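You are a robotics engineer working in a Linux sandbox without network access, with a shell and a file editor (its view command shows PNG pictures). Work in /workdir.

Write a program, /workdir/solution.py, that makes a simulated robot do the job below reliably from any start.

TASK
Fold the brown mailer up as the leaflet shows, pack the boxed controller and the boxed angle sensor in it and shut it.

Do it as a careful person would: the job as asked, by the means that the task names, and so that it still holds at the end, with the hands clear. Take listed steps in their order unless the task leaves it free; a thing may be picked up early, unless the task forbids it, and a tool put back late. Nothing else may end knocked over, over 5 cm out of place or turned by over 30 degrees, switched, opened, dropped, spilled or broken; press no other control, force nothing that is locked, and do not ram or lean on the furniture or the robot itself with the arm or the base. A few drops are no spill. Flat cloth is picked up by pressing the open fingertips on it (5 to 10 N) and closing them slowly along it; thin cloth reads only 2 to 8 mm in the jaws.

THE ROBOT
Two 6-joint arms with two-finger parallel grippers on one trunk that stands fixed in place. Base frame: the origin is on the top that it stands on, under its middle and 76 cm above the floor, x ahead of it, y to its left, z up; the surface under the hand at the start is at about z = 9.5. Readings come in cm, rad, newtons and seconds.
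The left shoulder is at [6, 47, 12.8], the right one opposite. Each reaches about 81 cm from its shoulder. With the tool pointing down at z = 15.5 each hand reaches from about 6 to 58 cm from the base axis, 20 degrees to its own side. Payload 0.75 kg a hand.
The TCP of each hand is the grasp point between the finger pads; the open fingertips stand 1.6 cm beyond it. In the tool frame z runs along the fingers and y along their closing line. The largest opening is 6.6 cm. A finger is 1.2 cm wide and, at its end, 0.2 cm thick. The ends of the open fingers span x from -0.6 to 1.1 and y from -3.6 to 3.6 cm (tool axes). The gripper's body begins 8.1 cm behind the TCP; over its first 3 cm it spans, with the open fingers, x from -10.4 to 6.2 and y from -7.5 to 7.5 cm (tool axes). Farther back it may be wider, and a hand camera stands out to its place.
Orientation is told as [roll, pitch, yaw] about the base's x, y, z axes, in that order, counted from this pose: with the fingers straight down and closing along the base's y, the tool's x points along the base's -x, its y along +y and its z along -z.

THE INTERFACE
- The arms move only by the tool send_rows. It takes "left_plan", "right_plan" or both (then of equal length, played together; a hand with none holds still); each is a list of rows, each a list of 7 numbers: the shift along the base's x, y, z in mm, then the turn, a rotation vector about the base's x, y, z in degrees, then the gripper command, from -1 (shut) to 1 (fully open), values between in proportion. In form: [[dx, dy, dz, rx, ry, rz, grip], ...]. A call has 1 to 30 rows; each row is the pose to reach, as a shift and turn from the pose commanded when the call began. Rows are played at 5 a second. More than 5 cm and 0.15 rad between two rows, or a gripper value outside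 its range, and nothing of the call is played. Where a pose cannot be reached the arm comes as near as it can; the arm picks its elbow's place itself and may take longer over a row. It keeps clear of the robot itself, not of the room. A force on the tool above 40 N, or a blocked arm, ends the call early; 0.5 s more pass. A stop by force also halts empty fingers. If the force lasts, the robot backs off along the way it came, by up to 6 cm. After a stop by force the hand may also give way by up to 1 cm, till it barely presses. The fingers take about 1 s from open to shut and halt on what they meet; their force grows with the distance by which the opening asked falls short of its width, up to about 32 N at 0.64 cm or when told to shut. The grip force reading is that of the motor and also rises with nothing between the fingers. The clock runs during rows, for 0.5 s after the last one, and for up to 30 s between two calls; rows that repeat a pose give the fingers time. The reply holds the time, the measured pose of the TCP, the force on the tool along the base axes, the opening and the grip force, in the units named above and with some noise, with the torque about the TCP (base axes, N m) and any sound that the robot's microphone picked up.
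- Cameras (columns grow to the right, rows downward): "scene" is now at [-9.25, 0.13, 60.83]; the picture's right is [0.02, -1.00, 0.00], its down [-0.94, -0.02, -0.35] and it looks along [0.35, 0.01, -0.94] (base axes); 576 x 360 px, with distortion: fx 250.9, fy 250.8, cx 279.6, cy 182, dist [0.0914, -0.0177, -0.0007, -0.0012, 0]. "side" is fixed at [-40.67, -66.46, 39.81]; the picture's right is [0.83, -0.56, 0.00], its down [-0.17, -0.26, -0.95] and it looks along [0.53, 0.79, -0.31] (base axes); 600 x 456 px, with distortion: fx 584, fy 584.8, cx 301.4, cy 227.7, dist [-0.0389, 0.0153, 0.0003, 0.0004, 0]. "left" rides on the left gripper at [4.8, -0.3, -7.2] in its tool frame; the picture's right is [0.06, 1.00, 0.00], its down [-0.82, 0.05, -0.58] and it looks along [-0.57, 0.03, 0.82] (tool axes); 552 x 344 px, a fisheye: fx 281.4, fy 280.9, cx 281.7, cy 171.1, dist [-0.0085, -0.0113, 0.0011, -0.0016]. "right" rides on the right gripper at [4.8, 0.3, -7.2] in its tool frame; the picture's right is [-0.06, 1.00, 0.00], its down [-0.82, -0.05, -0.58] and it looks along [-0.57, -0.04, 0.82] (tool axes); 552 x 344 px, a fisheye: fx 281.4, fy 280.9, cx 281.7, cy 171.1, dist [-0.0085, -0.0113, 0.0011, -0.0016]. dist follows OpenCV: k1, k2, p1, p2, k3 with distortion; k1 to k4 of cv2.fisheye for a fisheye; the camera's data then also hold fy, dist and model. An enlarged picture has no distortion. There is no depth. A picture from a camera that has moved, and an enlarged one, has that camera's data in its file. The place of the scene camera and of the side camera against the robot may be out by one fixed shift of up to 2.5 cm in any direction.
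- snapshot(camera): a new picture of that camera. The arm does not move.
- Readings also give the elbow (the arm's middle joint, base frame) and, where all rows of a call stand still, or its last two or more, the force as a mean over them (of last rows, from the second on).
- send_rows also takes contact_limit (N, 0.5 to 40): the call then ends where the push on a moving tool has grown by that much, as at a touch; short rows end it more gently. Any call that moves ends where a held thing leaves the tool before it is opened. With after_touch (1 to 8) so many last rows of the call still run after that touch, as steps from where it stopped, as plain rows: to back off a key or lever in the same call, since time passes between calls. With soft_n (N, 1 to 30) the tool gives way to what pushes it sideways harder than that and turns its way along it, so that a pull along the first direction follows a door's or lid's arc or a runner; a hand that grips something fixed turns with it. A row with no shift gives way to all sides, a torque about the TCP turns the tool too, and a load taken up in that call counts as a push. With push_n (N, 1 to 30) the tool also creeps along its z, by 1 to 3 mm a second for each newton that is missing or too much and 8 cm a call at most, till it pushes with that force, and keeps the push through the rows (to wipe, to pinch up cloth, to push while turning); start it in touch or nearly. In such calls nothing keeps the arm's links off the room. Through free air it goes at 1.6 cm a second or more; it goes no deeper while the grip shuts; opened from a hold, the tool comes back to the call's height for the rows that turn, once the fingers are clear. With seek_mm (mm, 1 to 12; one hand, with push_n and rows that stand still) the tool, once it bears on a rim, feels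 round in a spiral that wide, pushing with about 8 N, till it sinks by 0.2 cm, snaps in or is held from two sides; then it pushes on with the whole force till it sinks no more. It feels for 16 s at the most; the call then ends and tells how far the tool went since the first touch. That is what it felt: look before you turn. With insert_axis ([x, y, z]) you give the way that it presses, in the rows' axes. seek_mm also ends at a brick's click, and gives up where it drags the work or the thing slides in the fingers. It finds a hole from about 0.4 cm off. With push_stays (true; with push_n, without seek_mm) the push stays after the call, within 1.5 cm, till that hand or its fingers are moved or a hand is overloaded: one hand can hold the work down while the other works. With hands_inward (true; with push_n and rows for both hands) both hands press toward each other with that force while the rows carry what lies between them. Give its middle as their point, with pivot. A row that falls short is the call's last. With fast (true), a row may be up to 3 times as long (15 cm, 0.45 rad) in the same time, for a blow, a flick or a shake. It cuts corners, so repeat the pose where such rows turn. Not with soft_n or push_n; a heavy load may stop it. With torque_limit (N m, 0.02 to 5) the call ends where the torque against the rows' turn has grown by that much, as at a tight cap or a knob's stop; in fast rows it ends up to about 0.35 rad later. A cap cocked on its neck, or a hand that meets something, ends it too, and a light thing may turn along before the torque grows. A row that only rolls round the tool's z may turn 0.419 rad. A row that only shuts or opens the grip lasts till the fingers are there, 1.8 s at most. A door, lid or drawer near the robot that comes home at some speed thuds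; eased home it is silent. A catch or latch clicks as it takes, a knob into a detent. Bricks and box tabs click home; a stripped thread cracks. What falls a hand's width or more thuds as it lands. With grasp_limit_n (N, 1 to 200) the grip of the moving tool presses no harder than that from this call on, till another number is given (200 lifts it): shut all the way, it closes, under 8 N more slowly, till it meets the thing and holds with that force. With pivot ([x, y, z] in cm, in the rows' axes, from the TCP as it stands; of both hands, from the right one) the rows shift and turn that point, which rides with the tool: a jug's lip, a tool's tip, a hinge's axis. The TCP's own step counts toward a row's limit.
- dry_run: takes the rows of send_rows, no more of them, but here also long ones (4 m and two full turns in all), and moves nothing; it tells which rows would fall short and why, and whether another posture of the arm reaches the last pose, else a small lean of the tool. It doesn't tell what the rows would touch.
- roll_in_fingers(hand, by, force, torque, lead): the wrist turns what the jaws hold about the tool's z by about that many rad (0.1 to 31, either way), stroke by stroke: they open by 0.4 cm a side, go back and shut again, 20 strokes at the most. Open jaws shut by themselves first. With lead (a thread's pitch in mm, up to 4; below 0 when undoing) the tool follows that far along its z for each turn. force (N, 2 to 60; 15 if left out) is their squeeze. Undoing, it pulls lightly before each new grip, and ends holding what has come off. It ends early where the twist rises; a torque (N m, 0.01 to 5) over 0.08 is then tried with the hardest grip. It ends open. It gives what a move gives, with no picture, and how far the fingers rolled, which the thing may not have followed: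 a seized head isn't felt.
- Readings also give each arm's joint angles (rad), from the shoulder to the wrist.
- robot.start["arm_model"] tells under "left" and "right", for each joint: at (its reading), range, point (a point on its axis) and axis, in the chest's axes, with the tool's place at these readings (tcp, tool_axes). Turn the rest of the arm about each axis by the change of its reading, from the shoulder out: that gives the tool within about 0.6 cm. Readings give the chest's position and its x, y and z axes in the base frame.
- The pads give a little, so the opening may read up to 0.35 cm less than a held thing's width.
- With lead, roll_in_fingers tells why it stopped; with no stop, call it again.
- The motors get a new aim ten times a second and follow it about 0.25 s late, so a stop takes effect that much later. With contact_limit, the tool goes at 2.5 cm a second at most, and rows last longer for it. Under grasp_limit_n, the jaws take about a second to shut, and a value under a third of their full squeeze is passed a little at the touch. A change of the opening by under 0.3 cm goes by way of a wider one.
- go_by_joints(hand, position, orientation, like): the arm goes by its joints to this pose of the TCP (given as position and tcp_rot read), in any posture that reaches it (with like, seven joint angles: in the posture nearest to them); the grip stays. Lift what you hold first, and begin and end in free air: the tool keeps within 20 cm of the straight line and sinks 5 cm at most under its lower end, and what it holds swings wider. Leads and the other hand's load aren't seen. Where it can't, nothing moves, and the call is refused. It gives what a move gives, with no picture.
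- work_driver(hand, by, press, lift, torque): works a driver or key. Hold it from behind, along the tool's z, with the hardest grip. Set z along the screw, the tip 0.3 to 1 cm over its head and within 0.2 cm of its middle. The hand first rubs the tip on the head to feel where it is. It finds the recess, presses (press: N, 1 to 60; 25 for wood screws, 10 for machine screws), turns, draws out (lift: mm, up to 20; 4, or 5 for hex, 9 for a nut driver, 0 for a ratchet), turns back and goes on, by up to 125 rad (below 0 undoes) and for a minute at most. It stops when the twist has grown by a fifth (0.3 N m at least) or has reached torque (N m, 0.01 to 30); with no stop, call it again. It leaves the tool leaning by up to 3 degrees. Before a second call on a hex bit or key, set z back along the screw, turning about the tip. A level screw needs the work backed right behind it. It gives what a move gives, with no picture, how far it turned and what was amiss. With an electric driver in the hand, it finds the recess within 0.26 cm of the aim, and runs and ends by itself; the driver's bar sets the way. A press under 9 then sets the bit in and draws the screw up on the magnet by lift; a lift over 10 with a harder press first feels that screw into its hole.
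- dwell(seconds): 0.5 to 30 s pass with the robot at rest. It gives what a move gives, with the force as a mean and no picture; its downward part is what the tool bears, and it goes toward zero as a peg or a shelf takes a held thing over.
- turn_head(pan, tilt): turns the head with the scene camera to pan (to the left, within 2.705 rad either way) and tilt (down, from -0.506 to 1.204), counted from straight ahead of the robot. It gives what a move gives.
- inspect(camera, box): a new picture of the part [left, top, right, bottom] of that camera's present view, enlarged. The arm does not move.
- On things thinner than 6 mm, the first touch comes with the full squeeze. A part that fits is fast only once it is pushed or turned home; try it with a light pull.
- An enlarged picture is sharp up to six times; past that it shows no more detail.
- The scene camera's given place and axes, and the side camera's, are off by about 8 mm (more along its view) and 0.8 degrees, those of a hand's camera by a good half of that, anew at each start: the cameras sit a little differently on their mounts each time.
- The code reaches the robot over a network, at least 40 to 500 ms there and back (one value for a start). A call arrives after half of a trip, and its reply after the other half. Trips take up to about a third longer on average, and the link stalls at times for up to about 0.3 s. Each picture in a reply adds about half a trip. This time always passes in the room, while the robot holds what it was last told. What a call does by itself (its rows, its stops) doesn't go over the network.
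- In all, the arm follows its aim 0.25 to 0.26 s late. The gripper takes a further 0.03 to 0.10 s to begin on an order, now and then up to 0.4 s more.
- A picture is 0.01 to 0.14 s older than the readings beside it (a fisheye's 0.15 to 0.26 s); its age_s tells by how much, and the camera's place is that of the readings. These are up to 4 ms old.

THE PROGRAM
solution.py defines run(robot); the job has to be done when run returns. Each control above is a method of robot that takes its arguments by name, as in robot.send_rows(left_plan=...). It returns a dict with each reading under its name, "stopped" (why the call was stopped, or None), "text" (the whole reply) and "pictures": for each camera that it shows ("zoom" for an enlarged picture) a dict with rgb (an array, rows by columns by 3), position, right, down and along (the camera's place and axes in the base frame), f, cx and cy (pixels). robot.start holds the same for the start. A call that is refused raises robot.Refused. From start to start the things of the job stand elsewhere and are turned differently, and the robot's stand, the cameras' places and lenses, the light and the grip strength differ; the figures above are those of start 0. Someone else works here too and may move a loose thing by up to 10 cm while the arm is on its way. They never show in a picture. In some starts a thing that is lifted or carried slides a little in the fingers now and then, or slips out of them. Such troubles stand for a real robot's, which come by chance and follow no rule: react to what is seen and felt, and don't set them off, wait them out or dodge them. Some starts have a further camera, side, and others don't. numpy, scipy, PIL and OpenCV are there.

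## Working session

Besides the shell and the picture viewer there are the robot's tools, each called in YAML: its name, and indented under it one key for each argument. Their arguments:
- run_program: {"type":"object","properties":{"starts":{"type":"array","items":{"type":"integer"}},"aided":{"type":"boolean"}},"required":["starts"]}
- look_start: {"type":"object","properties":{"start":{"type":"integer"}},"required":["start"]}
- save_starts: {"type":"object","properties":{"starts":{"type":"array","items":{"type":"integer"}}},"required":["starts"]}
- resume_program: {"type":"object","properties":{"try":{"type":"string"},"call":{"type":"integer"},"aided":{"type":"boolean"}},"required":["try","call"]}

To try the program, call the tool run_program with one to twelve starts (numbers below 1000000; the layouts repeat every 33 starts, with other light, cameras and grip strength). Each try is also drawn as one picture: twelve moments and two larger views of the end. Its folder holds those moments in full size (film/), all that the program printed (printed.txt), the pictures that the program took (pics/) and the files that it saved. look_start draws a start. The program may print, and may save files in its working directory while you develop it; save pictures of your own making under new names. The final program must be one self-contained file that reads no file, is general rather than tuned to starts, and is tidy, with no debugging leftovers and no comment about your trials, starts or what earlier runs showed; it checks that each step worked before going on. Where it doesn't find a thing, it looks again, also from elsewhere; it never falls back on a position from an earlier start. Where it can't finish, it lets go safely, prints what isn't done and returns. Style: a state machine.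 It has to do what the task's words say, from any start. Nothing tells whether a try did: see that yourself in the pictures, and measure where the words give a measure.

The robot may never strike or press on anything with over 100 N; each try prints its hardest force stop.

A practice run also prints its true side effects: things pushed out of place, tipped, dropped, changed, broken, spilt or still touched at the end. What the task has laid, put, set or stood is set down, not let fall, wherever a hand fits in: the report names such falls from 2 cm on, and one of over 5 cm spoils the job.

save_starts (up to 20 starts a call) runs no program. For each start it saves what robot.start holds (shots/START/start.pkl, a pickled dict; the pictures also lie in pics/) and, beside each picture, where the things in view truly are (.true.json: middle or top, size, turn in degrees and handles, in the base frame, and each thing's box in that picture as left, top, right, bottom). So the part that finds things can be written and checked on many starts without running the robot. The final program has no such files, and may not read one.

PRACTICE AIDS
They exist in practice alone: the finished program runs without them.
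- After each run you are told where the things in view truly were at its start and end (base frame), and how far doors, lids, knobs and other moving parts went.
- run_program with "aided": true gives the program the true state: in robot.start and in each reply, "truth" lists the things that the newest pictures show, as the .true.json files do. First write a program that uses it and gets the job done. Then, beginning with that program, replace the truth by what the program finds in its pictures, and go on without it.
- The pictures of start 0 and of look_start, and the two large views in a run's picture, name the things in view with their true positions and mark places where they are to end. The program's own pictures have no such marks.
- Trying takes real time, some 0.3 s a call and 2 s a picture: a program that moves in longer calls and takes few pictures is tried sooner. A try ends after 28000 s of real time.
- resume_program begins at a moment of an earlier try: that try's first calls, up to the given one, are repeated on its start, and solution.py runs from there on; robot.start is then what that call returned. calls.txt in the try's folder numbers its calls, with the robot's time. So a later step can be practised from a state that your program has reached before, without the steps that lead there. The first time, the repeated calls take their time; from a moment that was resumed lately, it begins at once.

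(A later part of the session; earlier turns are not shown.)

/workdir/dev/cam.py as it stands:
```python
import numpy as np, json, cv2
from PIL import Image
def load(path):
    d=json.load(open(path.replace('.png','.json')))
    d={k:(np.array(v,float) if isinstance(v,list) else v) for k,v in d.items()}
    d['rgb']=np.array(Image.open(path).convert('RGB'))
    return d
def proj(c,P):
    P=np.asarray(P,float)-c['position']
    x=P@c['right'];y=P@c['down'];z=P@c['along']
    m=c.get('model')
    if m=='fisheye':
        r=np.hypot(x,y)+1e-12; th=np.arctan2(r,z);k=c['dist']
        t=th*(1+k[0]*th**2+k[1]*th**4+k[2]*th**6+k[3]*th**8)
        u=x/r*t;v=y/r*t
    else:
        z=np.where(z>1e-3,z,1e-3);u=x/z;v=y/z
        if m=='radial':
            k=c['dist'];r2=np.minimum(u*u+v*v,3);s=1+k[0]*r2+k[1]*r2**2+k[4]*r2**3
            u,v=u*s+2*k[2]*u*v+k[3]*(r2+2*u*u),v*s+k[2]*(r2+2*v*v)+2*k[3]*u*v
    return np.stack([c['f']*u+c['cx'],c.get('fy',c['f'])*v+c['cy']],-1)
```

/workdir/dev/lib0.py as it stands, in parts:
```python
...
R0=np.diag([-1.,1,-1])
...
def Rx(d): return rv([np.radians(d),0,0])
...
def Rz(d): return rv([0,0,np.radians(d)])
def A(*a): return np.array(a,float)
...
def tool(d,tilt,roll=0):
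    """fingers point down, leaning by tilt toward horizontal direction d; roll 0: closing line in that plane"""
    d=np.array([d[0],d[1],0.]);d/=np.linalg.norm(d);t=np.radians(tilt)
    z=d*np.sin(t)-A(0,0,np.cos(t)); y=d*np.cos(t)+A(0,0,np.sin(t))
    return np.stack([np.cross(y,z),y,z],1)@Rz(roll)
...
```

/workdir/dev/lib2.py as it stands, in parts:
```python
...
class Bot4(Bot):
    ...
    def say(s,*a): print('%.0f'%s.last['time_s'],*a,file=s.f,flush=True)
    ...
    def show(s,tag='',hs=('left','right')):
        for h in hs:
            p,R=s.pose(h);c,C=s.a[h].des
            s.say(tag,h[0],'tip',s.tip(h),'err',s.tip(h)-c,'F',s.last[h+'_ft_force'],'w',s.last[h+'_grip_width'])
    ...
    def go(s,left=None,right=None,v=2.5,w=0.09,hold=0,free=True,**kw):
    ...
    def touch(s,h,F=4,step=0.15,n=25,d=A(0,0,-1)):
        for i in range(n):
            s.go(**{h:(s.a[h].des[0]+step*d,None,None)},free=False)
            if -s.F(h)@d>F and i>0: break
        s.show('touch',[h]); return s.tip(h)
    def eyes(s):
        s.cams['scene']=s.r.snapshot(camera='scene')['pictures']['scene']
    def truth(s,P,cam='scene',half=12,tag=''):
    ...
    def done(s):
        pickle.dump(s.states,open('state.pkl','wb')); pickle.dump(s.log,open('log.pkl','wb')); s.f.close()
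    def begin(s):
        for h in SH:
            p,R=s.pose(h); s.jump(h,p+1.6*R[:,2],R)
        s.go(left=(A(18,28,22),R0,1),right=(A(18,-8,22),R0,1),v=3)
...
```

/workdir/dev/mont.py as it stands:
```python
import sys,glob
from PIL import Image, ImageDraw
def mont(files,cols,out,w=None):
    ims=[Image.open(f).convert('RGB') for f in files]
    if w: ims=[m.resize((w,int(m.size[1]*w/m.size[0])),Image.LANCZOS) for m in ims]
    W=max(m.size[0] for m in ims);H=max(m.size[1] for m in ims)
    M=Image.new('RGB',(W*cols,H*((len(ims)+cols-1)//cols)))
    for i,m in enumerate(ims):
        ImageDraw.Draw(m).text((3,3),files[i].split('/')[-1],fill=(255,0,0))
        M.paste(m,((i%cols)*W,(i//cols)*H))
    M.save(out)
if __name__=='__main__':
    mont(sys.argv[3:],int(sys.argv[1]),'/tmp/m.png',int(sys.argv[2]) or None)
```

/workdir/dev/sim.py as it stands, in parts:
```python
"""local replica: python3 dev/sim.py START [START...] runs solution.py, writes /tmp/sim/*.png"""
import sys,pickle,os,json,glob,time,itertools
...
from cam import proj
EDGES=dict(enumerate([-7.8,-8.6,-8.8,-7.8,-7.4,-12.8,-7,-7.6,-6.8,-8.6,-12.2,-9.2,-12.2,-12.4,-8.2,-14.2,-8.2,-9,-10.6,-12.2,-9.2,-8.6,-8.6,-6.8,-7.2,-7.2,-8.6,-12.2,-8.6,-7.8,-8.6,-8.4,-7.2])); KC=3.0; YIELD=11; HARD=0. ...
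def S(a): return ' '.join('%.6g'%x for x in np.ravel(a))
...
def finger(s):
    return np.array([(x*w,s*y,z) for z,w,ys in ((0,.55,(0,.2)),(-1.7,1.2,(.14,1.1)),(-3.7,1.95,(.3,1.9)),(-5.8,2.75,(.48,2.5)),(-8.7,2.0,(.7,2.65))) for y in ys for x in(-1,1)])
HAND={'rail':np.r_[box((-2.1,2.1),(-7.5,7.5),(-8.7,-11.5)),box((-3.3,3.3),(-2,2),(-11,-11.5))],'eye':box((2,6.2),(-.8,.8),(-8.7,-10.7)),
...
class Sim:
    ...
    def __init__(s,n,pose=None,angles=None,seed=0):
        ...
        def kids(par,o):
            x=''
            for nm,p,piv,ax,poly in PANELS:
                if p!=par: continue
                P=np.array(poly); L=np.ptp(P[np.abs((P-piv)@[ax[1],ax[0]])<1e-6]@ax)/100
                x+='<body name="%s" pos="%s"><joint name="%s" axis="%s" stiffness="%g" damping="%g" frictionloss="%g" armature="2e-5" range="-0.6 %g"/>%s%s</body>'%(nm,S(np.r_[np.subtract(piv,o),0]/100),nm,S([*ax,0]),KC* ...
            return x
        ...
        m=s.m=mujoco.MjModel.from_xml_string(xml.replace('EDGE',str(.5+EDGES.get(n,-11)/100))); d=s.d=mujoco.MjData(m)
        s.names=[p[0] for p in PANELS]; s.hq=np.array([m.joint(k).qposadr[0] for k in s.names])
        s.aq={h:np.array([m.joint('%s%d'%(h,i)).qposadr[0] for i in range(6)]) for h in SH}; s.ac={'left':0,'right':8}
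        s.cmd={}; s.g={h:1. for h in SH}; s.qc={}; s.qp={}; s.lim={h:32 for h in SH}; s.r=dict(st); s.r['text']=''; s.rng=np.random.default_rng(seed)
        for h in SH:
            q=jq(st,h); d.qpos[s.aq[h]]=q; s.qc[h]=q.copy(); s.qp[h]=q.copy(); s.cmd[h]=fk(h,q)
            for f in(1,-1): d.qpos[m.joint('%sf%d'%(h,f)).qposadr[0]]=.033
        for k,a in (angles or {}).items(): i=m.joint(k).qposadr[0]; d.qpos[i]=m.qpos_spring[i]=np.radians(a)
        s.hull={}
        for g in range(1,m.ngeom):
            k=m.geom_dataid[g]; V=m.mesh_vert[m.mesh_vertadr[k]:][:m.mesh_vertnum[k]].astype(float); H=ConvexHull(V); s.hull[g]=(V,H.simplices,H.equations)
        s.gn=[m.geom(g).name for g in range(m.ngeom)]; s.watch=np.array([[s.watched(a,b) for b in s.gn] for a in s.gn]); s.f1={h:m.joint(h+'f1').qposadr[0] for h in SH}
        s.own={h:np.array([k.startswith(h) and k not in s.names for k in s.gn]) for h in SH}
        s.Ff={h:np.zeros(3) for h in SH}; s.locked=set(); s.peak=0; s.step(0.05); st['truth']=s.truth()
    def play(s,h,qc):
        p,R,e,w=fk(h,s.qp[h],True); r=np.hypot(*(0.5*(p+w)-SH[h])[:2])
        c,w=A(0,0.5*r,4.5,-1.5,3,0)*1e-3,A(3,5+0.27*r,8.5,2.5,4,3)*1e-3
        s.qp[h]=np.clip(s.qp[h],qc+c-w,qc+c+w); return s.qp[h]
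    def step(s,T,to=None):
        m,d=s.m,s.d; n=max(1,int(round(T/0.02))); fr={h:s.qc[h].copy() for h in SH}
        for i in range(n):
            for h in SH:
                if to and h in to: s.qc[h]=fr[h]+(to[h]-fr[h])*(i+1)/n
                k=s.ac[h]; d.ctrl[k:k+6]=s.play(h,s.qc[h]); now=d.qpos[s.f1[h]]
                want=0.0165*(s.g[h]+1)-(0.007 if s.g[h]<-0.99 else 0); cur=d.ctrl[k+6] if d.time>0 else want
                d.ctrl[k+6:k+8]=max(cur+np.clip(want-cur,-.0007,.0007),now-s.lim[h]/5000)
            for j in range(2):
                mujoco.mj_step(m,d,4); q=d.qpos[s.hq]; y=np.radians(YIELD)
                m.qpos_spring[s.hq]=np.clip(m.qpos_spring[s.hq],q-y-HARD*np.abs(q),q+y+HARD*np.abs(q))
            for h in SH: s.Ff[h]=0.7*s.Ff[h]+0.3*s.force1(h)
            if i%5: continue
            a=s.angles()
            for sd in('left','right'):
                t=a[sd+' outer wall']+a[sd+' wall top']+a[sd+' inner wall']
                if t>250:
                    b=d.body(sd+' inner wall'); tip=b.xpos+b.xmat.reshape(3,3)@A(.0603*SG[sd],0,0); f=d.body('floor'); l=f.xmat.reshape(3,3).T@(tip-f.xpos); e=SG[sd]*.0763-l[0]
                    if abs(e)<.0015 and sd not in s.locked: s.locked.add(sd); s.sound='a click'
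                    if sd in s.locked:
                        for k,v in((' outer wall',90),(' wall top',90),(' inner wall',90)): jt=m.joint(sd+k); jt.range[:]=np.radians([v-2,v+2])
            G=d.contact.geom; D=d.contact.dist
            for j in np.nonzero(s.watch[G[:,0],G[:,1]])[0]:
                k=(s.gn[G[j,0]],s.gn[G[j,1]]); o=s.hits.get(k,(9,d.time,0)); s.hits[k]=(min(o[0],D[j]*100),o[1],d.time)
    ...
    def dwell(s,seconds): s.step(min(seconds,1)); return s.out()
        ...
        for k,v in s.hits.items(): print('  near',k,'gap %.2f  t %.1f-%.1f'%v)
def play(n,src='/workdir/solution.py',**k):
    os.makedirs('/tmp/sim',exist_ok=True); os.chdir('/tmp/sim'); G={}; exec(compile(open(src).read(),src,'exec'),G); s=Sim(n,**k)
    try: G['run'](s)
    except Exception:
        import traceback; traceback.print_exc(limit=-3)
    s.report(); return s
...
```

run_program:
  starts: [13,1]
  aided: true

```text
start 13: the program ran to its end; ended at 119 s after 66 calls; force stops 0; side effects: none; picture: runs/026_start13/film.png
truly, at the start (base frame, cm): brown mailer middle [3.3, 18.7, 0.1], turned -83.0 degrees; boxed controller middle [1.1, -24.3, 1.4], turned 152.0 degrees; brown mailer inside top [3.7, 18.7, 0.3], turned -83.0 degrees; boxed angle sensor middle [5.2, -16.6, 1.4], turned 152.0 degrees; black test lead middle [26.9, -39.3, 11.1]; white sensor cable middle [31.1, -44.7, 11.2]; black crocodile clip middle [31.7, -34.5, 12.6], turned -90.0 degrees; white motor wire middle [38.4, -41.7, 12.9]; black crocodile clip middle [34.6, -32.1, 13.3], turned -90.0 degrees; yellow motor wire middle [38.8, -42.4, 12.4]; wire-frame motor driver middle [37.6, -36.3, 11.4], turned -90.0 degrees; yellow pointer middle [33.7, -29.0,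 14.1], turned to 97.0 degrees (shut 0.0, open 140.0); black sensor wire middle [41.6, -46.9, 15.7]; motor rig middle [40.3, -31.4, 20.3], turned -90.0 degrees; red supply lead middle [25.0, -30.0, 10.1]; tyre dial middle [34.0, -28.7, 11.9], turned -90.0 degrees
truly, at the end (base frame, cm): brown mailer middle [0.2, 17.6, 0.1], turned -85.0 degrees; boxed controller middle [1.1, -24.3, 1.4], turned 152.0 degrees; brown mailer inside top [0.6, 17.6, 0.3], turned -85.0 degrees; boxed angle sensor middle [5.2, -16.6, 1.4], turned 152.0 degrees; brown mailer front wall middle [-7.7, 16.8, 0.7], turned to 11.0 degrees (shut 90.0, open 0.0); brown mailer left outer wall middle [-0.8, 28.9, 0.1], turned to 0.0 degrees (shut 90.0, open 0.0); brown mailer left front ear middle [-8.5, 26.8, 0.7], turned to 0.0 degrees (shut 90.0, open 0.0); brown mailer back wall middle [8.2, 18.3, 0.1], turned to -0.2 degrees (shut 90.0, open 0.0); brown mailer left wall top middle [-1.2, 32.3, 0.1], turned to 0.0 degrees (shut 90.0, open 0.0); brown mailer left back ear middle [7.1, 28.3, 0.1], turned to 0.0 degrees (shut 90.0, open 0.0); brown mailer right front ear middle [-6.6, 6.9, 0.7], turned to 0.0 degrees (shut 90.0, open 0.0); red motor switch middle [23.8, -16.0, 11.8], turned to 12.0 degrees (shut -12.0, open 12.0); brown mailer right outer wall middle [1.3, 6.3, 0.1], turned to 0.0 degrees (shut 90.0, open 0.0); brown mailer left inner wall middle [-1.5, 35.6, 0.1], turned to 0.0 degrees (shut 90.0, open 0.0); black switch box middle [23.8, -16.0, 10.5], turned -90.0 degrees; brown mailer right back ear middle [8.9, 8.3, 0.2], turned to 1.3 degrees (shut 90.0, open 0.0)
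truly, parts that move: yellow pointer turns from 0 (shut) to 140 (open) degrees: 97 at the start, 97 to 97 on the way, 97 at the end; red motor switch turns from -12 (shut) to 12 (open) degrees: 12 at the start, 12 to 12 on the way, 12 at the end; brown mailer left lid wing turns from 90 (shut) to 0 (open) degrees: 0 at the start, 0 to 0.1 on the way, 0.1 at the end; brown mailer lid turns from 90 (shut) to 0 (open) degrees: -0 at the start, -0 to -0 on the way, 0 at the end; brown mailer left back ear turns from 90 (shut) to 0 (open) degrees: 0 at the start, 0 to 0 on the way, 0 at the end; brown mailer tuck flap turns from 90 (shut) to 0 (open) degrees: -0 at the start, -0 to -0 on the way, -0 at the end; brown mailer back wall turns from 90 (shut) to 0 (open) degrees: -0 at the start, -0.3 to 2.9 on the way, -0.2 at the end; brown mailer left outer wall turns from 90 (shut) to 0 (open) degrees: -0 at the start, -0 to -0 on the way, 0 at the end

start 1: the program ran to its end; ended at 112 s after 66 calls; force stops 0; side effects: none; picture: runs/026_start1/film.png
truly, at the start (base frame, cm): brown mailer middle [8.9, 17.0, 0.1], turned -50.0 degrees; boxed controller middle [19.4, -23.3, 1.4], turned -79.0 degrees; brown mailer inside top [9.2, 17.2, 0.3], turned -50.0 degrees; boxed angle sensor middle [10.9, -24.9, 1.4], turned -79.0 degrees; red crocodile clip middle [40.9, -7.8, 20.3], turned -85.0 degrees; red battery lead middle [34.3, -5.0, 12.0]; lead battery middle [44.3, -8.1, 14.9], turned -85.0 degrees; red motor switch middle [28.8, -21.0, 11.8], turned to 12.0 degrees (shut -12.0, open 12.0); black switch box middle [28.8, -21.0, 10.5], turned -90.0 degrees; black battery lead middle [40.1, -22.7, 13.5]; grey usb plug middle [47.6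, -19.5, 11.7], turned 75.0 degrees; loose-ended white wire middle [40.4, -27.4, 12.0]; yellow lamp wire middle [49.4, -21.8, 13.5]; blue controller board middle [46.9, -24.5, 14.4], turned 57.0 degrees; thin red wire middle [42.2, -27.9, 11.8]; short white wire middle [44.5, -29.8, 12.5]
truly, at the end (base frame, cm): brown mailer middle [0.6, 25.5, 0.1], turned -55.0 degrees; boxed controller middle [19.4, -23.3, 1.4], turned -79.0 degrees; brown mailer inside top [1.0, 25.7, 0.3], turned -55.0 degrees; boxed angle sensor middle [10.9, -24.9, 1.4], turned -79.0 degrees; brown mailer front wall middle [-5.8, 20.9, 0.8], turned to 11.7 degrees (shut 90.0, open 0.0); brown mailer left outer wall middle [-5.9, 34.8, 0.1], turned to 0.0 degrees (shut 90.0, open 0.0); brown mailer left front ear middle [-11.5, 29.2, 0.7], turned to 0.0 degrees (shut 90.0, open 0.0); brown mailer back wall middle [7.2, 30.1, 0.1], turned to 0.0 degrees (shut 90.0, open 0.0); brown mailer left back ear middle [1.2, 38.2, 0.1], turned to 0.1 degrees (shut 90.0, open 0.0); brown mailer left wall top middle [-7.9, 37.5, 0.1], turned to 0.0 degrees (shut 90.0, open 0.0); brown mailer left inner wall middle [-9.8, 40.2, 0.1], turned to -0.0 degrees (shut 90.0, open 0.0); brown mailer right outer wall middle [7.2, 16.2, 0.1], turned to 0.0 degrees (shut 90.0, open 0.0); brown mailer right front ear middle [0.1, 12.8, 0.7], turned to 0.0 degrees (shut 90.0, open 0.0); brown mailer right back ear middle [12.8, 21.8, 0.1], turned to 0.3 degrees (shut 90.0, open 0.0); brown mailer lid middle [13.6, 34.7, 0.1], turned to 0.2 degrees (shut 90.0, open 0.0); brown mailer left lid wing middle [8.1, 42.4, 0.1], turned to 0.1 degrees (shut 90.0, open 0.0)
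truly, parts that move: red motor switch turns from -12 (shut) to 12 (open) degrees: 12 at the start, 12 to 12 on the way, 12 at the end; brown mailer lid turns from 90 (shut) to 0 (open) degrees: -0 at the start, -0 to 0.2 on the way, 0.2 at the end; brown mailer left lid wing turns from 90 (shut) to 0 (open) degrees: 0 at the start, 0 to 0.1 on the way, 0.1 at the end; brown mailer back wall turns from 90 (shut) to 0 (open) degrees: -0 at the start, -0 to 6 on the way, 0 at the end; brown mailer tuck flap turns from 90 (shut) to 0 (open) degrees: -0 at the start, -0 to -0 on the way, -0 at the end; brown mailer left back ear turns from 90 (shut) to 0 (open) degrees: 0 at the start, 0 to 0.1 on the way, 0.1 at the end; brown mailer right inner wall turns from 90 (shut) to 0 (open) degrees: -0 at the start, -0 to -0 on the way, -0 at the end; brown mailer right lid wing turns from 90 (shut) to 0 (open) degrees: 0 at the start, 0 to 0.2 on the way, 0.2 at the end
```

```bash
cd /workdir; cut -c1-150 runs/026_start13/log.txt; cut -c1-150 runs/026_start1/log.txt | head -24; python3 dev/mont.py 3 500 $(ls runs/026_start13/pics/*left.png | tail -1) $(ls runs/026_start13/pics/*zoom.png | tail -13 | head -5)
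```

```text
12 down l tip [ 4.85 21.88  0.14] err [-0.07 -0.04 -1.06] F [0.3, -0.8, 1.3] w 0.0
14 dragged l tip [-4.4  21.37 -0.06] err [ 0.16 -0.23 -1.26] F [2.6, 2.4, 2.9] w 0.0
16 lifted l tip [-4.66 21.66  6.49] err [-0.1   0.06 -1.51] F [-0.2, 0.2, -1.8] w 0.0
16  TRUTH {'M': ([-1.5, 17.9, 0.1], -82.0, 0)}
21 down l tip [ 0.16 21.19  0.06] err [ 0.09  0.04 -1.14] F [0.3, 0.0, 1.7] w 0.0
22 dragged l tip [-4.53 21.44 -0.04] err [ 0.12 -0.32 -1.24] F [4.8, 2.9, 9.5] w 0.0
24 lifted l tip [-4.72 21.83  6.48] err [-0.07  0.07 -1.52] F [0.1, -0.3, -2.3] w 0.0
24  TRUTH {'M': ([-4.2, 17.8, 0.1], -81.0, 0)}
28 down l tip [-2.62 21.06  0.02] err [ 0.08 -0.01 -1.18] F [-0.1, -0.4, 0.9] w 0.0
30 dragged l tip [-4.63 21.82 -0.06] err [ 0.1  -0.1  -1.26] F [1.1, -2.4, 3.6] w 0.0
31 lifted l tip [-4.77 21.99  6.64] err [-0.04  0.07 -1.36] F [-0.2, -0.4, -1.5] w 0.0
32  TRUTH {'M': ([-5.2, 18.1, 0.1], -81.0, 0)}
43 grip l tip [-12.71  19.33   2.77] err [ 0.25 -0.07  0.05] F [-1.8, -0.6, -1.1] w 0.3
43 grip TRUTH {'M': ([-3.5, 17.6, 0.6], -83.0, 3), 'front wall': 33.4, 'right outer wall': 1.4, 'back wall': 2.7}
45 at l tip [-12.68  19.33   2.79] err [ 0.28 -0.07  0.07] F [-1.0, -1.2, -0.7] w 0.27
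45 at45 TRUTH {'M': ([-3.6, 17.6, 0.5], -83.0, 3), 'front wall': 34.8, 'right outer wall': 1.5, 'back wall': 2.3}
48 rel45 TRUTH {'M': ([-2.8, 17.6, 0.1], -84.0, 0), 'front wall': 15.5}
53 at l tip [-9.12 19.48  3.65] err [0.02 0.03 0.07] F [-2.3, -3.4, -1.0] w 0.0
53 at70 TRUTH {'M': ([0.0, 17.6, 0.1], -85.0, 0), 'front wall': 15.3}
55 rel70 TRUTH {'M': ([0.0, 17.6, 0.1], -85.0, 0), 'front wall': 15.3}
55 later TRUTH {'M': ([0.0, 17.6, 0.1], -85.0, 0), 'front wall': 15.3}
72 at l tip [-4.96 19.83  3.79] err [ 0.09  0.16 -0.01] F [-2.5, -3.3, -1.2] w 0.0
72 at90 TRUTH {'M': ([0.2, 17.6, 0.1], -85.0, 0), 'front wall': 11.0}
86 rel90 TRUTH {'M': ([0.2, 17.6, 0.1], -85.0, 0), 'front wall': 11.0}
94 at l tip [-3.62 19.9   3.57] err [-0.03  0.13 -0.01] F [-0.9, -1.6, 0.8] w 0.02
94 at110 TRUTH {'M': ([0.2, 17.6, 0.1], -85.0, 0), 'front wall': 11.0, 'right back ear': 1.3}
96 rel110 TRUTH {'M': ([0.2, 17.6, 0.1], -85.0, 0), 'front wall': 11.0, 'right back ear': 1.3}
105 at l tip [-2.79 20.01  3.18] err [-0.05  0.16  0.05] F [-0.8, -0.8, 1.1] w 0.0
105 at125 TRUTH {'M': ([0.2, 17.6, 0.1], -85.0, 0), 'front wall': 11.0, 'right back ear': 1.3}
108 rel125 TRUTH {'M': ([0.2, 17.6, 0.1], -85.0, 0), 'front wall': 11.0, 'right back ear': 1.3}
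108 later TRUTH {'M': ([0.2, 17.6, 0.1], -85.0, 0), 'front wall': 11.0, 'right back ear': 1.3}
10 down l tip [ 8.47 20.63  0.14] err [-0.03  0.04 -1.06] F [0.1, 0.9, 6.4] w 0.0
13 dragged l tip [-5.17 25.83  0.15] err [ 0.12 -0.4  -1.05] F [5.4, 1.6, 8.5] w 0.0
14 lifted l tip [-5.29 26.24  6.69] err [-0.    0.01 -1.31] F [-0.9, -0.2, -2.2] w 0.0
15  TRUTH {'M': ([-0.2, 19.8, 0.1], -51.0, 0)}
19 down l tip [-0.32 23.41  0.2 ] err [ 0.21  0.02 -1.  ] F [0.5, 0.0, 2.4] w 0.0
21 dragged l tip [-4.87 25.87  0.14] err [ 0.23 -0.25 -1.06] F [1.5, -3.5, 6.2] w 0.0
22 lifted l tip [-5.08 26.14  6.63] err [ 0.02  0.03 -1.37] F [0.1, 0.3, -2.5] w 0.0
23  TRUTH {'M': ([-3.6, 21.3, 0.1], -51.0, 0)}
26 down l tip [-3.8  24.92  0.21] err [ 0.13  0.03 -0.99] F [-0.3, -0.2, 1.4] w 0.0
27 dragged l tip [-4.96 25.89  0.14] err [ 0.14 -0.22 -1.06] F [1.9, -3.7, 6.4] w 0.0
28 lifted l tip [-5.02 26.26  6.72] err [ 0.08  0.14 -1.28] F [0.6, 0.0, -2.3] w 0.0
30  TRUTH {'M': ([-4.4, 22.0, 0.1], -51.0, 0)}
39 grip l tip [-11.72  19.29   2.7 ] err [ 0.06  0.04 -0.02] F [-2.2, -3.2, -1.4] w 0.27
39 grip TRUTH {'M': ([-2.5, 23.3, 0.9], -53.0, 7), 'front wall': 27.3, 'back wall': 5.9}
41 at l tip [-11.7   19.31   2.73] err [0.08 0.06 0.01] F [-2.3, -1.6, -1.0] w 0.27
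41 at45 TRUTH {'M': ([-2.5, 23.3, 0.9], -53.0, 7), 'front wall': 27.3, 'back wall': 6.0}
43 rel45 TRUTH {'M': ([-2.0, 23.6, 0.1], -53.0, 0), 'front wall': 11.8}
49 at l tip [-8.4  21.93  3.66] err [-0.01  0.01  0.08] F [-2.0, -3.0, -0.7] w 0.03
49 at70 TRUTH {'M': ([0.6, 25.5, 0.1], -55.0, 0), 'front wall': 11.7}
51 rel70 TRUTH {'M': ([0.6, 25.5, 0.1], -55.0, 0), 'front wall': 11.7}
51 later TRUTH {'M': ([0.6, 25.5, 0.1], -55.0, 0), 'front wall': 11.7}
68 at l tip [-4.81 24.82  3.84] err [-0.01  0.06  0.04] F [-2.8, -3.2, -0.2] w 0.0
68 at90 TRUTH {'M': ([0.6, 25.5, 0.1], -55.0, 0), 'front wall': 11.7}
81 rel90 TRUTH {'M': ([0.6, 25.5, 0.1], -55.0, 0), 'front wall': 11.7}
```

View /tmp/m.png

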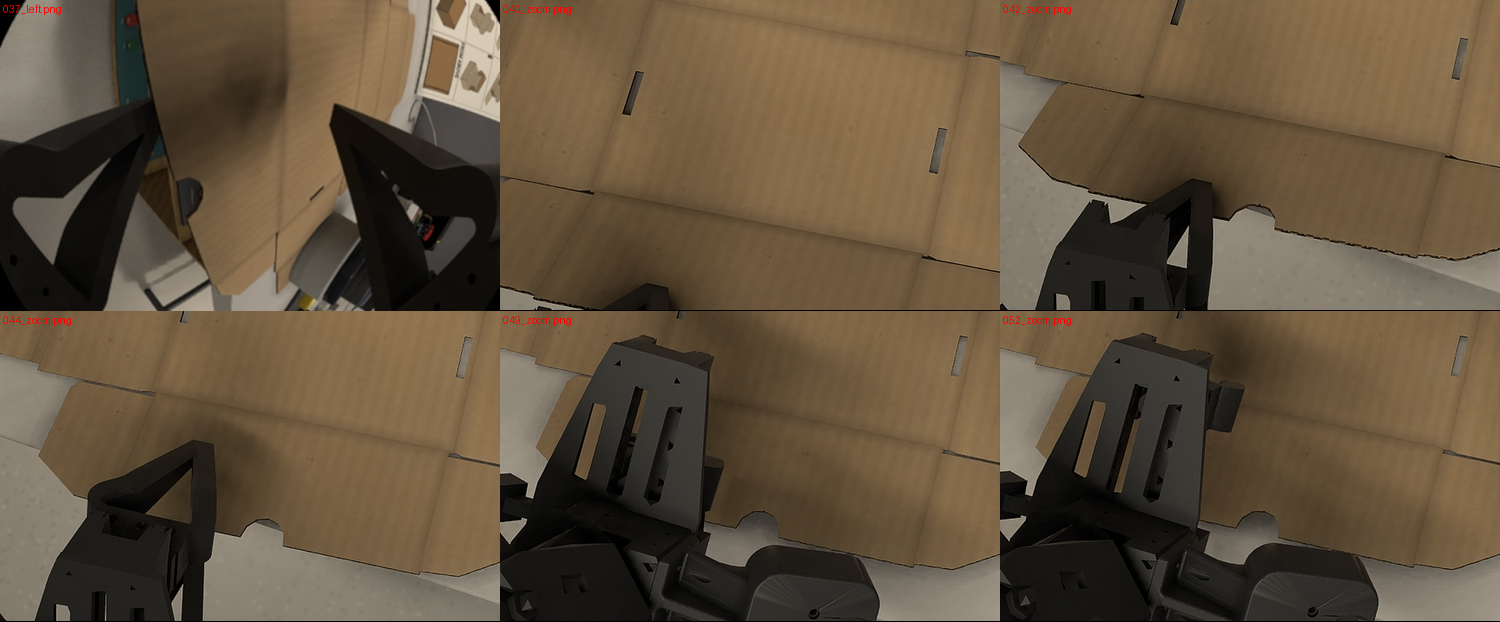

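```bash
cd /workdir; sed -n 36,44p runs/026_start13/calls.txt | cut -c1-100; cat > dev/e.py <<'E'
def run(robot):
    b=Bot4(robot,'026_start13')
    try: exp(b,robot)
    finally: b.done()
def exp(b,robot):
    o,F=A(-3.6,17.6,0),Rz(-83)
    M=lambda u,v,z:o+F@A(u,v,z)
    b.eyes()
    def P(r,a,n=0): a=np.radians(a); return M(-2.5,-4.85-r*np.cos(a)+n*np.sin(a),0.1+r*np.sin(a)+n*np.cos(a))
    T=lambda a:tool(F[:,1],90-a,0)
    a0=45; o=A(-5.2,18.1,0)
    for a in (95,120,142):
        b.go(left=[(P(3.5,x),T(x),-1) for x in np.linspace(a0,a,5)],free=False); b.show('at',['left']); b.say(b.last['left_torque']); b.truth(M(0,-5,3),tag='at%d'%a)
        b.go(left=(None,None,1),hold=3); t=b.truth(M(0,-5,3),tag='rel%d'%a)
        b.go(left=(b.a['left'].des[0]-7*T(a)[:,2],None,1)); t=b.truth(M(0,-5,3),tag='away')
        if a!=120: robot.dwell(seconds=20); t=b.truth(M(0,-5,3),tag='later')
        if a==142: break
        a0=t['front wall']; o=A(*t['M'][0][:2],0); F=Rz(t['M'][1]); a0=max(a0,45)
        b.go(left=(P(11,a0),T(a0),0.4)); b.go(left=(P(3.7,a0),T(a0),0.4),v=1); b.go(left=(None,None,-1),hold=3); b.show('regrip',['left'])
E
cat dev/lib0.py dev/kin.py dev/lib2.py dev/e.py > solution.py
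```

```text
36 47.8 s send_rows
37 47.9 s inspect
38 48.9 s send_rows
39 50.1 s send_rows
40 52.6 s send_rows
41 52.7 s inspect
42 55.1 s send_rows
43 55.2 s inspect
44 66.0 s dwell
```

resume_program:
  try: "026_start13"
  call: 34
  aided: true

```text
start 13: the program ran to its end; ended at 125 s after 29 calls; force stops 0; side effects: none; picture: runs/027_start13/film.png
truly, at the start (base frame, cm): brown mailer middle [3.3, 18.7, 0.1], turned -83.0 degrees; boxed controller middle [1.1, -24.3, 1.4], turned 152.0 degrees; brown mailer inside top [3.7, 18.7, 0.3], turned -83.0 degrees; boxed angle sensor middle [5.2, -16.6, 1.4], turned 152.0 degrees; black test lead middle [26.9, -39.3, 11.1]; white sensor cable middle [31.1, -44.7, 11.2]; black crocodile clip middle [31.7, -34.5, 12.6], turned -90.0 degrees; white motor wire middle [38.4, -41.7, 12.9]; black crocodile clip middle [34.6, -32.1, 13.3], turned -90.0 degrees; yellow motor wire middle [38.8, -42.4, 12.4]; wire-frame motor driver middle [37.6, -36.3, 11.4], turned -90.0 degrees; yellow pointer middle [33.7, -29.0, 14.1], turned to 97.0 degrees (shut 0.0, open 140.0); black sensor wire middle [41.6, -46.9, 15.7]; motor rig middle [40.3, -31.4, 20.3], turned -90.0 degrees; red supply lead middle [25.0, -30.0, 10.1]; tyre dial middle [34.0, -28.7, 11.9], turned -90.0 degrees
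truly, at the end (base frame, cm): brown mailer middle [3.6, 16.2, 0.1], turned -113.0 degrees; boxed controller middle [1.1, -24.3, 1.4], turned 152.0 degrees; brown mailer inside top [4.0, 16.1, 0.3], turned -113.0 degrees; boxed angle sensor middle [5.2, -16.6, 1.4], turned 152.0 degrees; brown mailer front wall middle [-1.8, 18.5, 3.1], turned to 71.2 degrees (shut 90.0, open 0.0); brown mailer back wall middle [11.0, 13.1, 0.1], turned to 0.0 degrees (shut 90.0, open 0.0); brown mailer left front ear middle [2.1, 27.7, 2.9], turned to -1.0 degrees (shut 90.0, open 0.0); brown mailer left outer wall middle [8.0, 26.7, 0.1], turned to -0.0 degrees (shut 90.0, open 0.0); brown mailer left back ear middle [14.7, 22.4, 0.2], turned to 0.8 degrees (shut 90.0, open 0.0); brown mailer left wall top middle [9.3, 29.8, 0.1], turned to 0.0 degrees (shut 90.0, open 0.0); red motor switch middle [23.8, -16.0, 11.8], turned to 12.0 degrees (shut -12.0, open 12.0); black switch box middle [23.8, -16.0, 10.5], turned -90.0 degrees; brown mailer right front ear middle [-5.7, 9.2, 2.9], turned to -1.0 degrees (shut 90.0, open 0.0); brown mailer left inner wall middle [10.6, 32.9, 0.1], turned to 0.0 degrees (shut 90.0, open 0.0); brown mailer lid middle [18.2, 10.1, 0.1], turned to -0.0 degrees (shut 90.0, open 0.0); brown mailer right back ear middle [6.9, 3.9, 0.2], turned to 1.2 degrees (shut 90.0, open 0.0)
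truly, parts that move: yellow pointer turns from 0 (shut) to 140 (open) degrees: 97 at the start, 97 to 97 on the way, 97 at the end; red motor switch turns from -12 (shut) to 12 (open) degrees: 12 at the start, 12 to 12 on the way, 12 at the end; brown mailer left lid wing turns from 90 (shut) to 0 (open) degrees: 0 at the start, 0 to 0.1 on the way, 0.1 at the end; brown mailer lid turns from 90 (shut) to 0 (open) degrees: -0 at the start, -0 to -0 on the way, -0 at the end; brown mailer left back ear turns from 90 (shut) to 0 (open) degrees: 0 at the start, 0 to 0.8 on the way, 0.8 at the end; brown mailer tuck flap turns from 90 (shut) to 0 (open) degrees: -0 at the start, -0 to -0 on the way, -0 at the end; brown mailer back wall turns from 90 (shut) to 0 (open) degrees: -0 at the start, -0 to 3.7 on the way, 0 at the end; brown mailer left outer wall turns from 90 (shut) to 0 (open) degrees: -0 at the start, -0.1 to 0.9 on the way, -0 at the end
```

```bash
cd /workdir; sed -n 32,35p runs/026_start13/calls.txt; cut -c1-170 runs/027*/log.txt
```

```text
32 43.4 s send_rows
33 43.5 s inspect
34 45.3 s send_rows
35 45.4 s inspect
48 at l tip [-10.04  20.07   3.74] err [-0.03  0.04  0.15] F [0.0, -1.7, 2.8] w 0.14
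48 [0.34, -0.22, -0.03]
48 at95 TRUTH {'M': ([-5.0, 17.3, 0.3], -89.0, 1), 'front wall': 93.1, 'left outer wall': 0.9, 'left back ear': 0.8, 'right outer wall': 0.5}
50 rel95 TRUTH {'M': ([-1.9, 17.5, 0.1], -90.0, 0), 'front wall': 44.7, 'left back ear': 0.8}
52 away TRUTH {'M': ([-1.9, 17.5, 0.1], -90.0, 0), 'front wall': 44.7, 'left back ear': 0.8}
52 later TRUTH {'M': ([-1.9, 17.5, 0.1], -90.0, 0), 'front wall': 44.7, 'left back ear': 0.8}
80 regrip l tip [-9.3  20.01  2.7 ] err [ 0.07  0.01 -0.02] F [-1.8, -0.5, 0.2] w 0.12
84 at l tip [-5.01 20.06  3.3 ] err [-0.01  0.06  0.17] F [1.1, -1.1, 5.8] w 0.12
84 [0.17, -0.15, -0.06]
84 at120 TRUTH {'M': ([-2.3, 17.4, 0.2], -97.0, 1), 'front wall': 119.7, 'left outer wall': 0.7, 'left back ear': 0.8, 'right back ear': 1.3}
87 rel120 TRUTH {'M': ([1.0, 17.0, 0.1], -100.0, 0), 'front wall': 59.5, 'left back ear': 0.8}
88 away TRUTH {'M': ([1.0, 17.0, 0.1], -100.0, 0), 'front wall': 59.5, 'left back ear': 0.8}
96 regrip l tip [-5.04 20.56  3.31] err [ 0.15 -0.07  0.02] F [-0.4, 1.2, 2.7] w 0.16
100 at l tip [-0.64 19.65  2.46] err [-0.01 -0.18  0.2 ] F [-1.8, 2.2, 4.7] w 0.17
100 [0.14, -0.23, -0.1]
100 at142 TRUTH {'M': ([0.2, 17.0, 0.2], -108.0, 0), 'front wall': 140.5, 'left front ear': -3.3, 'left back ear': 0.8, 'right front ear': -3.2, 'right outer wall': -0.6,
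102 rel142 TRUTH {'M': ([1.8, 16.5, 0.1], -110.0, 0), 'front wall': 94.4, 'left front ear': -1.0, 'right front ear': -1.0, 'left back ear': 0.8, 'right back ear': 1.2}
104 away TRUTH {'M': ([3.6, 16.2, 0.1], -113.0, 0), 'front wall': 71.2, 'left front ear': -1.0, 'left back ear': 0.8, 'right front ear': -1.0, 'right back ear': 1.2}
104 later TRUTH {'M': ([3.6, 16.2, 0.1], -113.0, 0), 'front wall': 71.2, 'left front ear': -1.0, 'left back ear': 0.8, 'right front ear': -1.0, 'right back ear': 1.2}
```

```bash
cd /workdir; cat > dev/e.py <<'E'
def run(robot):
    b=Bot4(robot,'026_start13')
    try: exp(b,robot)
    finally: b.done()
def exp(b,robot):
    o,F=A(-5.2,18.1,0),Rz(-83)
    M=lambda u,v,z:o+F@A(u,v,z)
    b.eyes()
    def P(r,a,u=-2.5): a=np.radians(a); return M(u,-4.85-r*np.cos(a),0.1+r*np.sin(a))
    T=lambda a:tool(F[:,1],90-a,0)
    def look(tag):
        nonlocal o,F
        t=b.truth(M(0,-3,3),tag=tag,half=14); o=A(*t['M'][0][:2],0); F=Rz(t['M'][1]); return t
    b.go(left=[(P(3.5,x),T(x),-1) for x in np.linspace(45,90,5)],free=False)
    o,F=A(10,19,0),Rz(-84)
    b.go(left=(P(3.6,90),T(90),-1),v=1.5); look('moved')
    RR=tool((0,1),20,-90)@Rz(90)
    RR=Rx(20)@R0
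    b.go(right=(M(13,0,8),RR,-1)); b.go(right=(M(13,0,1.5),RR,-1)); b.touch('right',15,0.15)
    b.go(left=(None,None,1),hold=2); look('rel90')
    RL=Rx(-10)@R0
    b.go(left=(P(11,90),None,1)); b.go(left=(P(10,90),RL,-1),w=0.13)
    def sweep(a0,a1,tag,press=0):
        b.go(left=(P(9,a0)*A(1,1,0)+A(0,0,10),RL,-1)); b.go(left=(P(4.8,a0),RL,-1))
        b.go(left=[(P(4.8,x),RL,-1) for x in np.linspace(a0,a1,10)],v=1,free=False)
        if press: b.touch('left',press,0.15,10)
        b.show(tag); look('at'+tag)
        b.go(left=[(P(4.8,x),RL,-1) for x in np.linspace(a1,a0,10)],v=1.5); b.go(left=(b.a['left'].des[0]*A(1,1,0)+A(0,0,10),RL,-1)); look('rel'+tag)
    b.go(left=(M(-2.5,-12,10),RL,-1)); b.go(left=(M(-2.5,-12,2),RL,-1)); b.go(left=(P(4.8,25),RL,-1),v=1)
    b.go(left=[(P(4.8,x),RL,-1) for x in np.linspace(25,150,10)],v=1,free=False); b.show('150'); look('at150')
    b.go(left=[(P(4.8,x),RL,-1) for x in np.linspace(150,168,3)],v=1,free=False); b.show('168'); look('at168')
    b.touch('left',20,0.15,10); look('flat')
    b.go(left=[(P(4.8,x),RL,-1) for x in np.linspace(170,55,10)],v=1.5); b.go(left=(b.a['left'].des[0]*A(1,1,0)+A(0,0,10),RL,-1)); look('relflat')
    sweep(130,80,'back70'); sweep(130,50,'back45'); sweep(120,12,'back0')
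E
cat dev/lib0.py dev/kin.py dev/lib2.py dev/e.py > solution.py
python3 - <<'E'
s=open('dev/sim.py').read()
s=s.replace("m.qpos_spring[s.hq]=np.clip(m.qpos_spring[s.hq],q-y-HARD*np.abs(q),q+y+HARD*np.abs(q))","r=np.maximum(m.qpos_spring[s.hq],np.where(q>y,0.55*(q-y),-9)); m.qpos_spring[s.hq]=np.minimum(r,q+y+REV*np.abs(r))")
s=s.replace("KC=3.0; YIELD=11; HARD=0.0","KC=1.8; YIELD=9; REV=0.82").replace("1.7 if 'top' in nm else 3.0","1.7 if 'top' in nm else 3.1")
s=s.replace("        s.hull={}\n","        s.hull={}\n")
s+='''
'''
s=s.replace("def play(n,src='/workdir/solution.py',**k):","def play(n,src='/workdir/solution.py',pre=None,**k):").replace("s=Sim(n,**k)\n","s=Sim(n,**k)\n    if pre: pre(s,G)\n")
open('dev/sim.py','w').write(s)
E
cat > /tmp/t.py <<'E'
import sys; sys.path.insert(0,'/workdir/dev')
from sim import *
def pre(s,G):
    b=G['Bot4'](s); b.begin(); F=Rz(-83); o=A(-5.2,18.1,0); R=G['tool'](F[:,1],45,0); p=o+F@A(-2.5,-4.85-2.6,2.7)
    b.go(left=(p-8*R[:,2],R,1)); b.go(left=(p,R,0.3)); b.go(left=(p,R,-1),hold=3); b.r.start=b.last; b.last['time_s']=0
s=play(13,pre=pre,pose=(-5.2,18.1,-83),angles={'front wall':45})
E
python3 /tmp/t.py; grep TRUTH /tmp/sim/log.txt | cut -c1-130
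```

```text
start 13 t 84 peak 27 {'name': 'brown mailer', 'centre': [22.3, 13.7, 0.1], 'yaw': -131.8, 'tilt': 0} {'front wall': 59.8, 'right wall top': 2.4} set()
  near ('left d405', 'right rail') gap 0.77  t 19.5-19.7
17 moved TRUTH {'M': ([10.0, 18.7, 0.8], -83.1, 8), 'front wall': 78.5, 'back wall': 8.2}
32 rel90 TRUTH {'M': ([10.1, 19.9, 1.3], -83.3, 7), 'front wall': 55.1, 'back wall': 1.1, 'lid': -0.9, 'right front ear': 5.4, 'ri
44 at150 TRUTH {'M': ([13.0, 19.7, 0.1], -94.2, 0), 'front wall': 111.1, 'lid': -0.6, 'right wall top': 2.4}
46 at168 TRUTH {'M': ([17.5, 18.6, 0.1], -110.0, 0), 'front wall': 107.0, 'lid': -0.6, 'right wall top': 2.6}
53 flat TRUTH {'M': ([17.9, 18.4, 0.1], -111.7, 0), 'front wall': 107.5, 'lid': -0.7, 'right wall top': 2.2}
57 relflat TRUTH {'M': ([23.1, 13.7, 0.1], -137.5, 0), 'front wall': 60.1, 'lid': -0.6, 'right wall top': 2.4}
62 atback70 TRUTH {'M': ([23.0, 13.5, 0.1], -136.7, 0), 'front wall': 60.0, 'lid': -0.7, 'right wall top': 2.5}
66 relback70 TRUTH {'M': ([22.9, 13.4, 0.1], -135.9, 0), 'front wall': 60.0, 'lid': -0.7, 'right wall top': 2.5}
71 atback45 TRUTH {'M': ([22.8, 13.4, 0.1], -134.6, 0), 'front wall': 47.4, 'back wall': 0.5, 'lid': -0.7, 'right wall top': 2.5}
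74 relback45 TRUTH {'M': ([22.6, 13.5, 0.1], -133.7, 0), 'front wall': 59.9, 'lid': -0.7, 'right wall top': 2.4}
80 atback0 TRUTH {'M': ([22.5, 13.6, 0.1], -132.6, 0), 'front wall': 14.0, 'lid': -0.6, 'right wall top': 2.3}
84 relback0 TRUTH {'M': ([22.3, 13.7, 0.1], -131.8, 0), 'front wall': 59.8, 'lid': -0.7, 'right wall top': 2.4}
```

```bash
cd /workdir; python3 - <<'E'
s=open('dev/sim.py').read()
s=s.replace("(-1.7,1.2,(.14,1.1)),","(-1.7,1.2,(0,1.1)),(-2.6,1.5,(0,1.45)),")
open('dev/sim.py','w').write(s)
s=open('dev/e.py').read()
a=s.index("    RR=tool((0,1),20"); e=s.index("    def sweep")
s=s[:a]+'''    RR=tool((0,1),32,90)
    b.go(right=(M(5,8,12),RR,-1),w=0.13); b.go(right=(M(0,8,1.5),RR,-1)); b.touch('right',18,0.15)
    b.go(left=(None,None,1),hold=2); look('rel90')
    RL=tool((0,-1),28,90)
    b.go(left=(P(11,90),None,1)); b.go(left=(P(10,90),RL,-1),w=0.13)
'''+s[e:]
s=s.replace("o,F=A(10,19,0),Rz(-84)","o,F=A(7,19,0),Rz(-84)")
s=s.replace("    b.go(left=(None,None,1),hold=2); look('rel90')\n","").replace("    RR=tool((0,1),32,90)","    b.go(left=(None,None,1),hold=2); look('rel90')\n    RR=tool((0,1),32,90)")
a=s.index("    b.go(right=(M(5,8,12)"); e=s.index("    RL=tool"); h=s[a:e]; s=s[:a]+s[e:]
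s=s.replace("    def sweep",h+"    def sweep")
open('dev/e.py','w').write(s)
E
cat dev/lib0.py dev/kin.py dev/lib2.py dev/e.py > solution.py; python3 /tmp/t.py; grep TRUTH /tmp/sim/log.txt | cut -c1-130
```

```text
start 13 t 19 peak 6 {'name': 'brown mailer', 'centre': [10.4, 19.4, 0.1], 'yaw': -83.3, 'tilt': 0} {'front wall': 45.0} set()
17 moved TRUTH {'M': ([6.8, 18.8, 0.2], -83.0, 1), 'front wall': 91.1, 'back wall': 2.1, 'left outer wall': 0.6}
18 rel90 TRUTH {'M': ([10.4, 19.4, 0.1], -83.3, 0), 'front wall': 45.0}Traceback (most recent call last):
  File "/workdir/solution.py", line 266, in exp
    b.go(left=(P(11,90),None,1)); b.go(left=(P(10,90),RL,-1),w=0.13)
                                  ~~~~^^^^^^^^^^^^^^^^^^^^^^^^^^^^^^
  File "/workdir/solution.py", line 184, in go
    a.cmd=a.command(p,R);a.g=g
          ~~~~~~~~~^^^^^
  File "/workdir/solution.py", line 134, in command
    if q is None or (q<LO).any() or (q>HI).any(): raise ValueError('out of reach %s %s %s'%(s.h,tip,q))
                                                  ^^^^^^^^^^^^^^^^^^^^^^^^^^^^^^^^^^^^^^^^^^^^^^^^^^^^^
ValueError: out of reach left [ 5.29 21.32 10.1 ] [ 1.62 -0.6   2.58 -0.03  0.68 -3.07]
```

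```bash
cd /workdir; sed -i 's/tool((0,1),32,90)/tool((0,1),32,-90)/; s/tool((0,-1),28,90)/tool((0,-1),28,-90)/; s/o,F=A(7,19,0)/o,F=A(6,19,0)/' dev/e.py; cat dev/lib0.py dev/kin.py dev/lib2.py dev/e.py > solution.py; python3 /tmp/t.py; grep TRUTH /tmp/sim/log.txt | cut -c1-130
```

```text
start 13 t 79 peak 33 {'name': 'brown mailer', 'centre': [11.9, 21.1, 0.1], 'yaw': -94.7, 'tilt': 0} {'front wall': 86.6, 'right front ear': -14.4, 'left front ear': -14.3} set()
  near ('front wall', 'right rail') gap 0.15  t 45.4-45.6
  near ('left finger1', 'right d405') gap 0.33  t 62.0-62.7
16 moved TRUTH {'M': ([5.9, 18.8, 0.2], -83.0, 1), 'front wall': 90.2, 'back wall': 2.1, 'tuck flap': 0.6, 'left outer wall': 0.6}
18 rel90 TRUTH {'M': ([9.4, 19.4, 0.1], -83.3, 0), 'front wall': 45.1}
47 at150 TRUTH {'M': ([11.0, 20.1, 0.1], -87.2, 0), 'front wall': 136.1}
48 at168 TRUTH {'M': ([12.3, 20.5, 0.1], -91.2, 0), 'front wall': 162.2, 'right front ear': -21.1, 'left front ear': -21.1}
49 flat TRUTH {'M': ([12.3, 20.5, 0.1], -91.1, 0), 'front wall': 166.3, 'right front ear': -34.8, 'left front ear': -34.8}
53 relflat TRUTH {'M': ([13.0, 21.0, 0.1], -95.4, 0), 'front wall': 86.6, 'right front ear': -14.4, 'left front ear': -14.3}
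58 atback70 TRUTH {'M': ([12.9, 21.0, 0.1], -95.4, 0), 'front wall': 69.7, 'right front ear': -14.4, 'left front ear': -14.4}
62 relback70 TRUTH {'M': ([12.8, 21.0, 0.1], -95.4, 0), 'front wall': 86.6, 'right front ear': -14.4, 'left front ear': -14.3}
66 atback45 TRUTH {'M': ([12.5, 21.0, 0.1], -95.0, 0), 'front wall': 48.4, 'right front ear': -5.8, 'left front ear': -5.8}
70 relback45 TRUTH {'M': ([12.4, 21.0, 0.1], -95.0, 0), 'front wall': 86.6, 'right front ear': -14.4, 'left front ear': -14.3}
76 atback0 TRUTH {'M': ([11.9, 21.1, 0.1], -94.6, 0), 'front wall': 13.3, 'right front ear': -1.0, 'left front ear': -1.0}
79 relback0 TRUTH {'M': ([11.9, 21.1, 0.1], -94.7, 0), 'front wall': 86.6, 'right front ear': -14.4, 'left front ear': -14.3}
```

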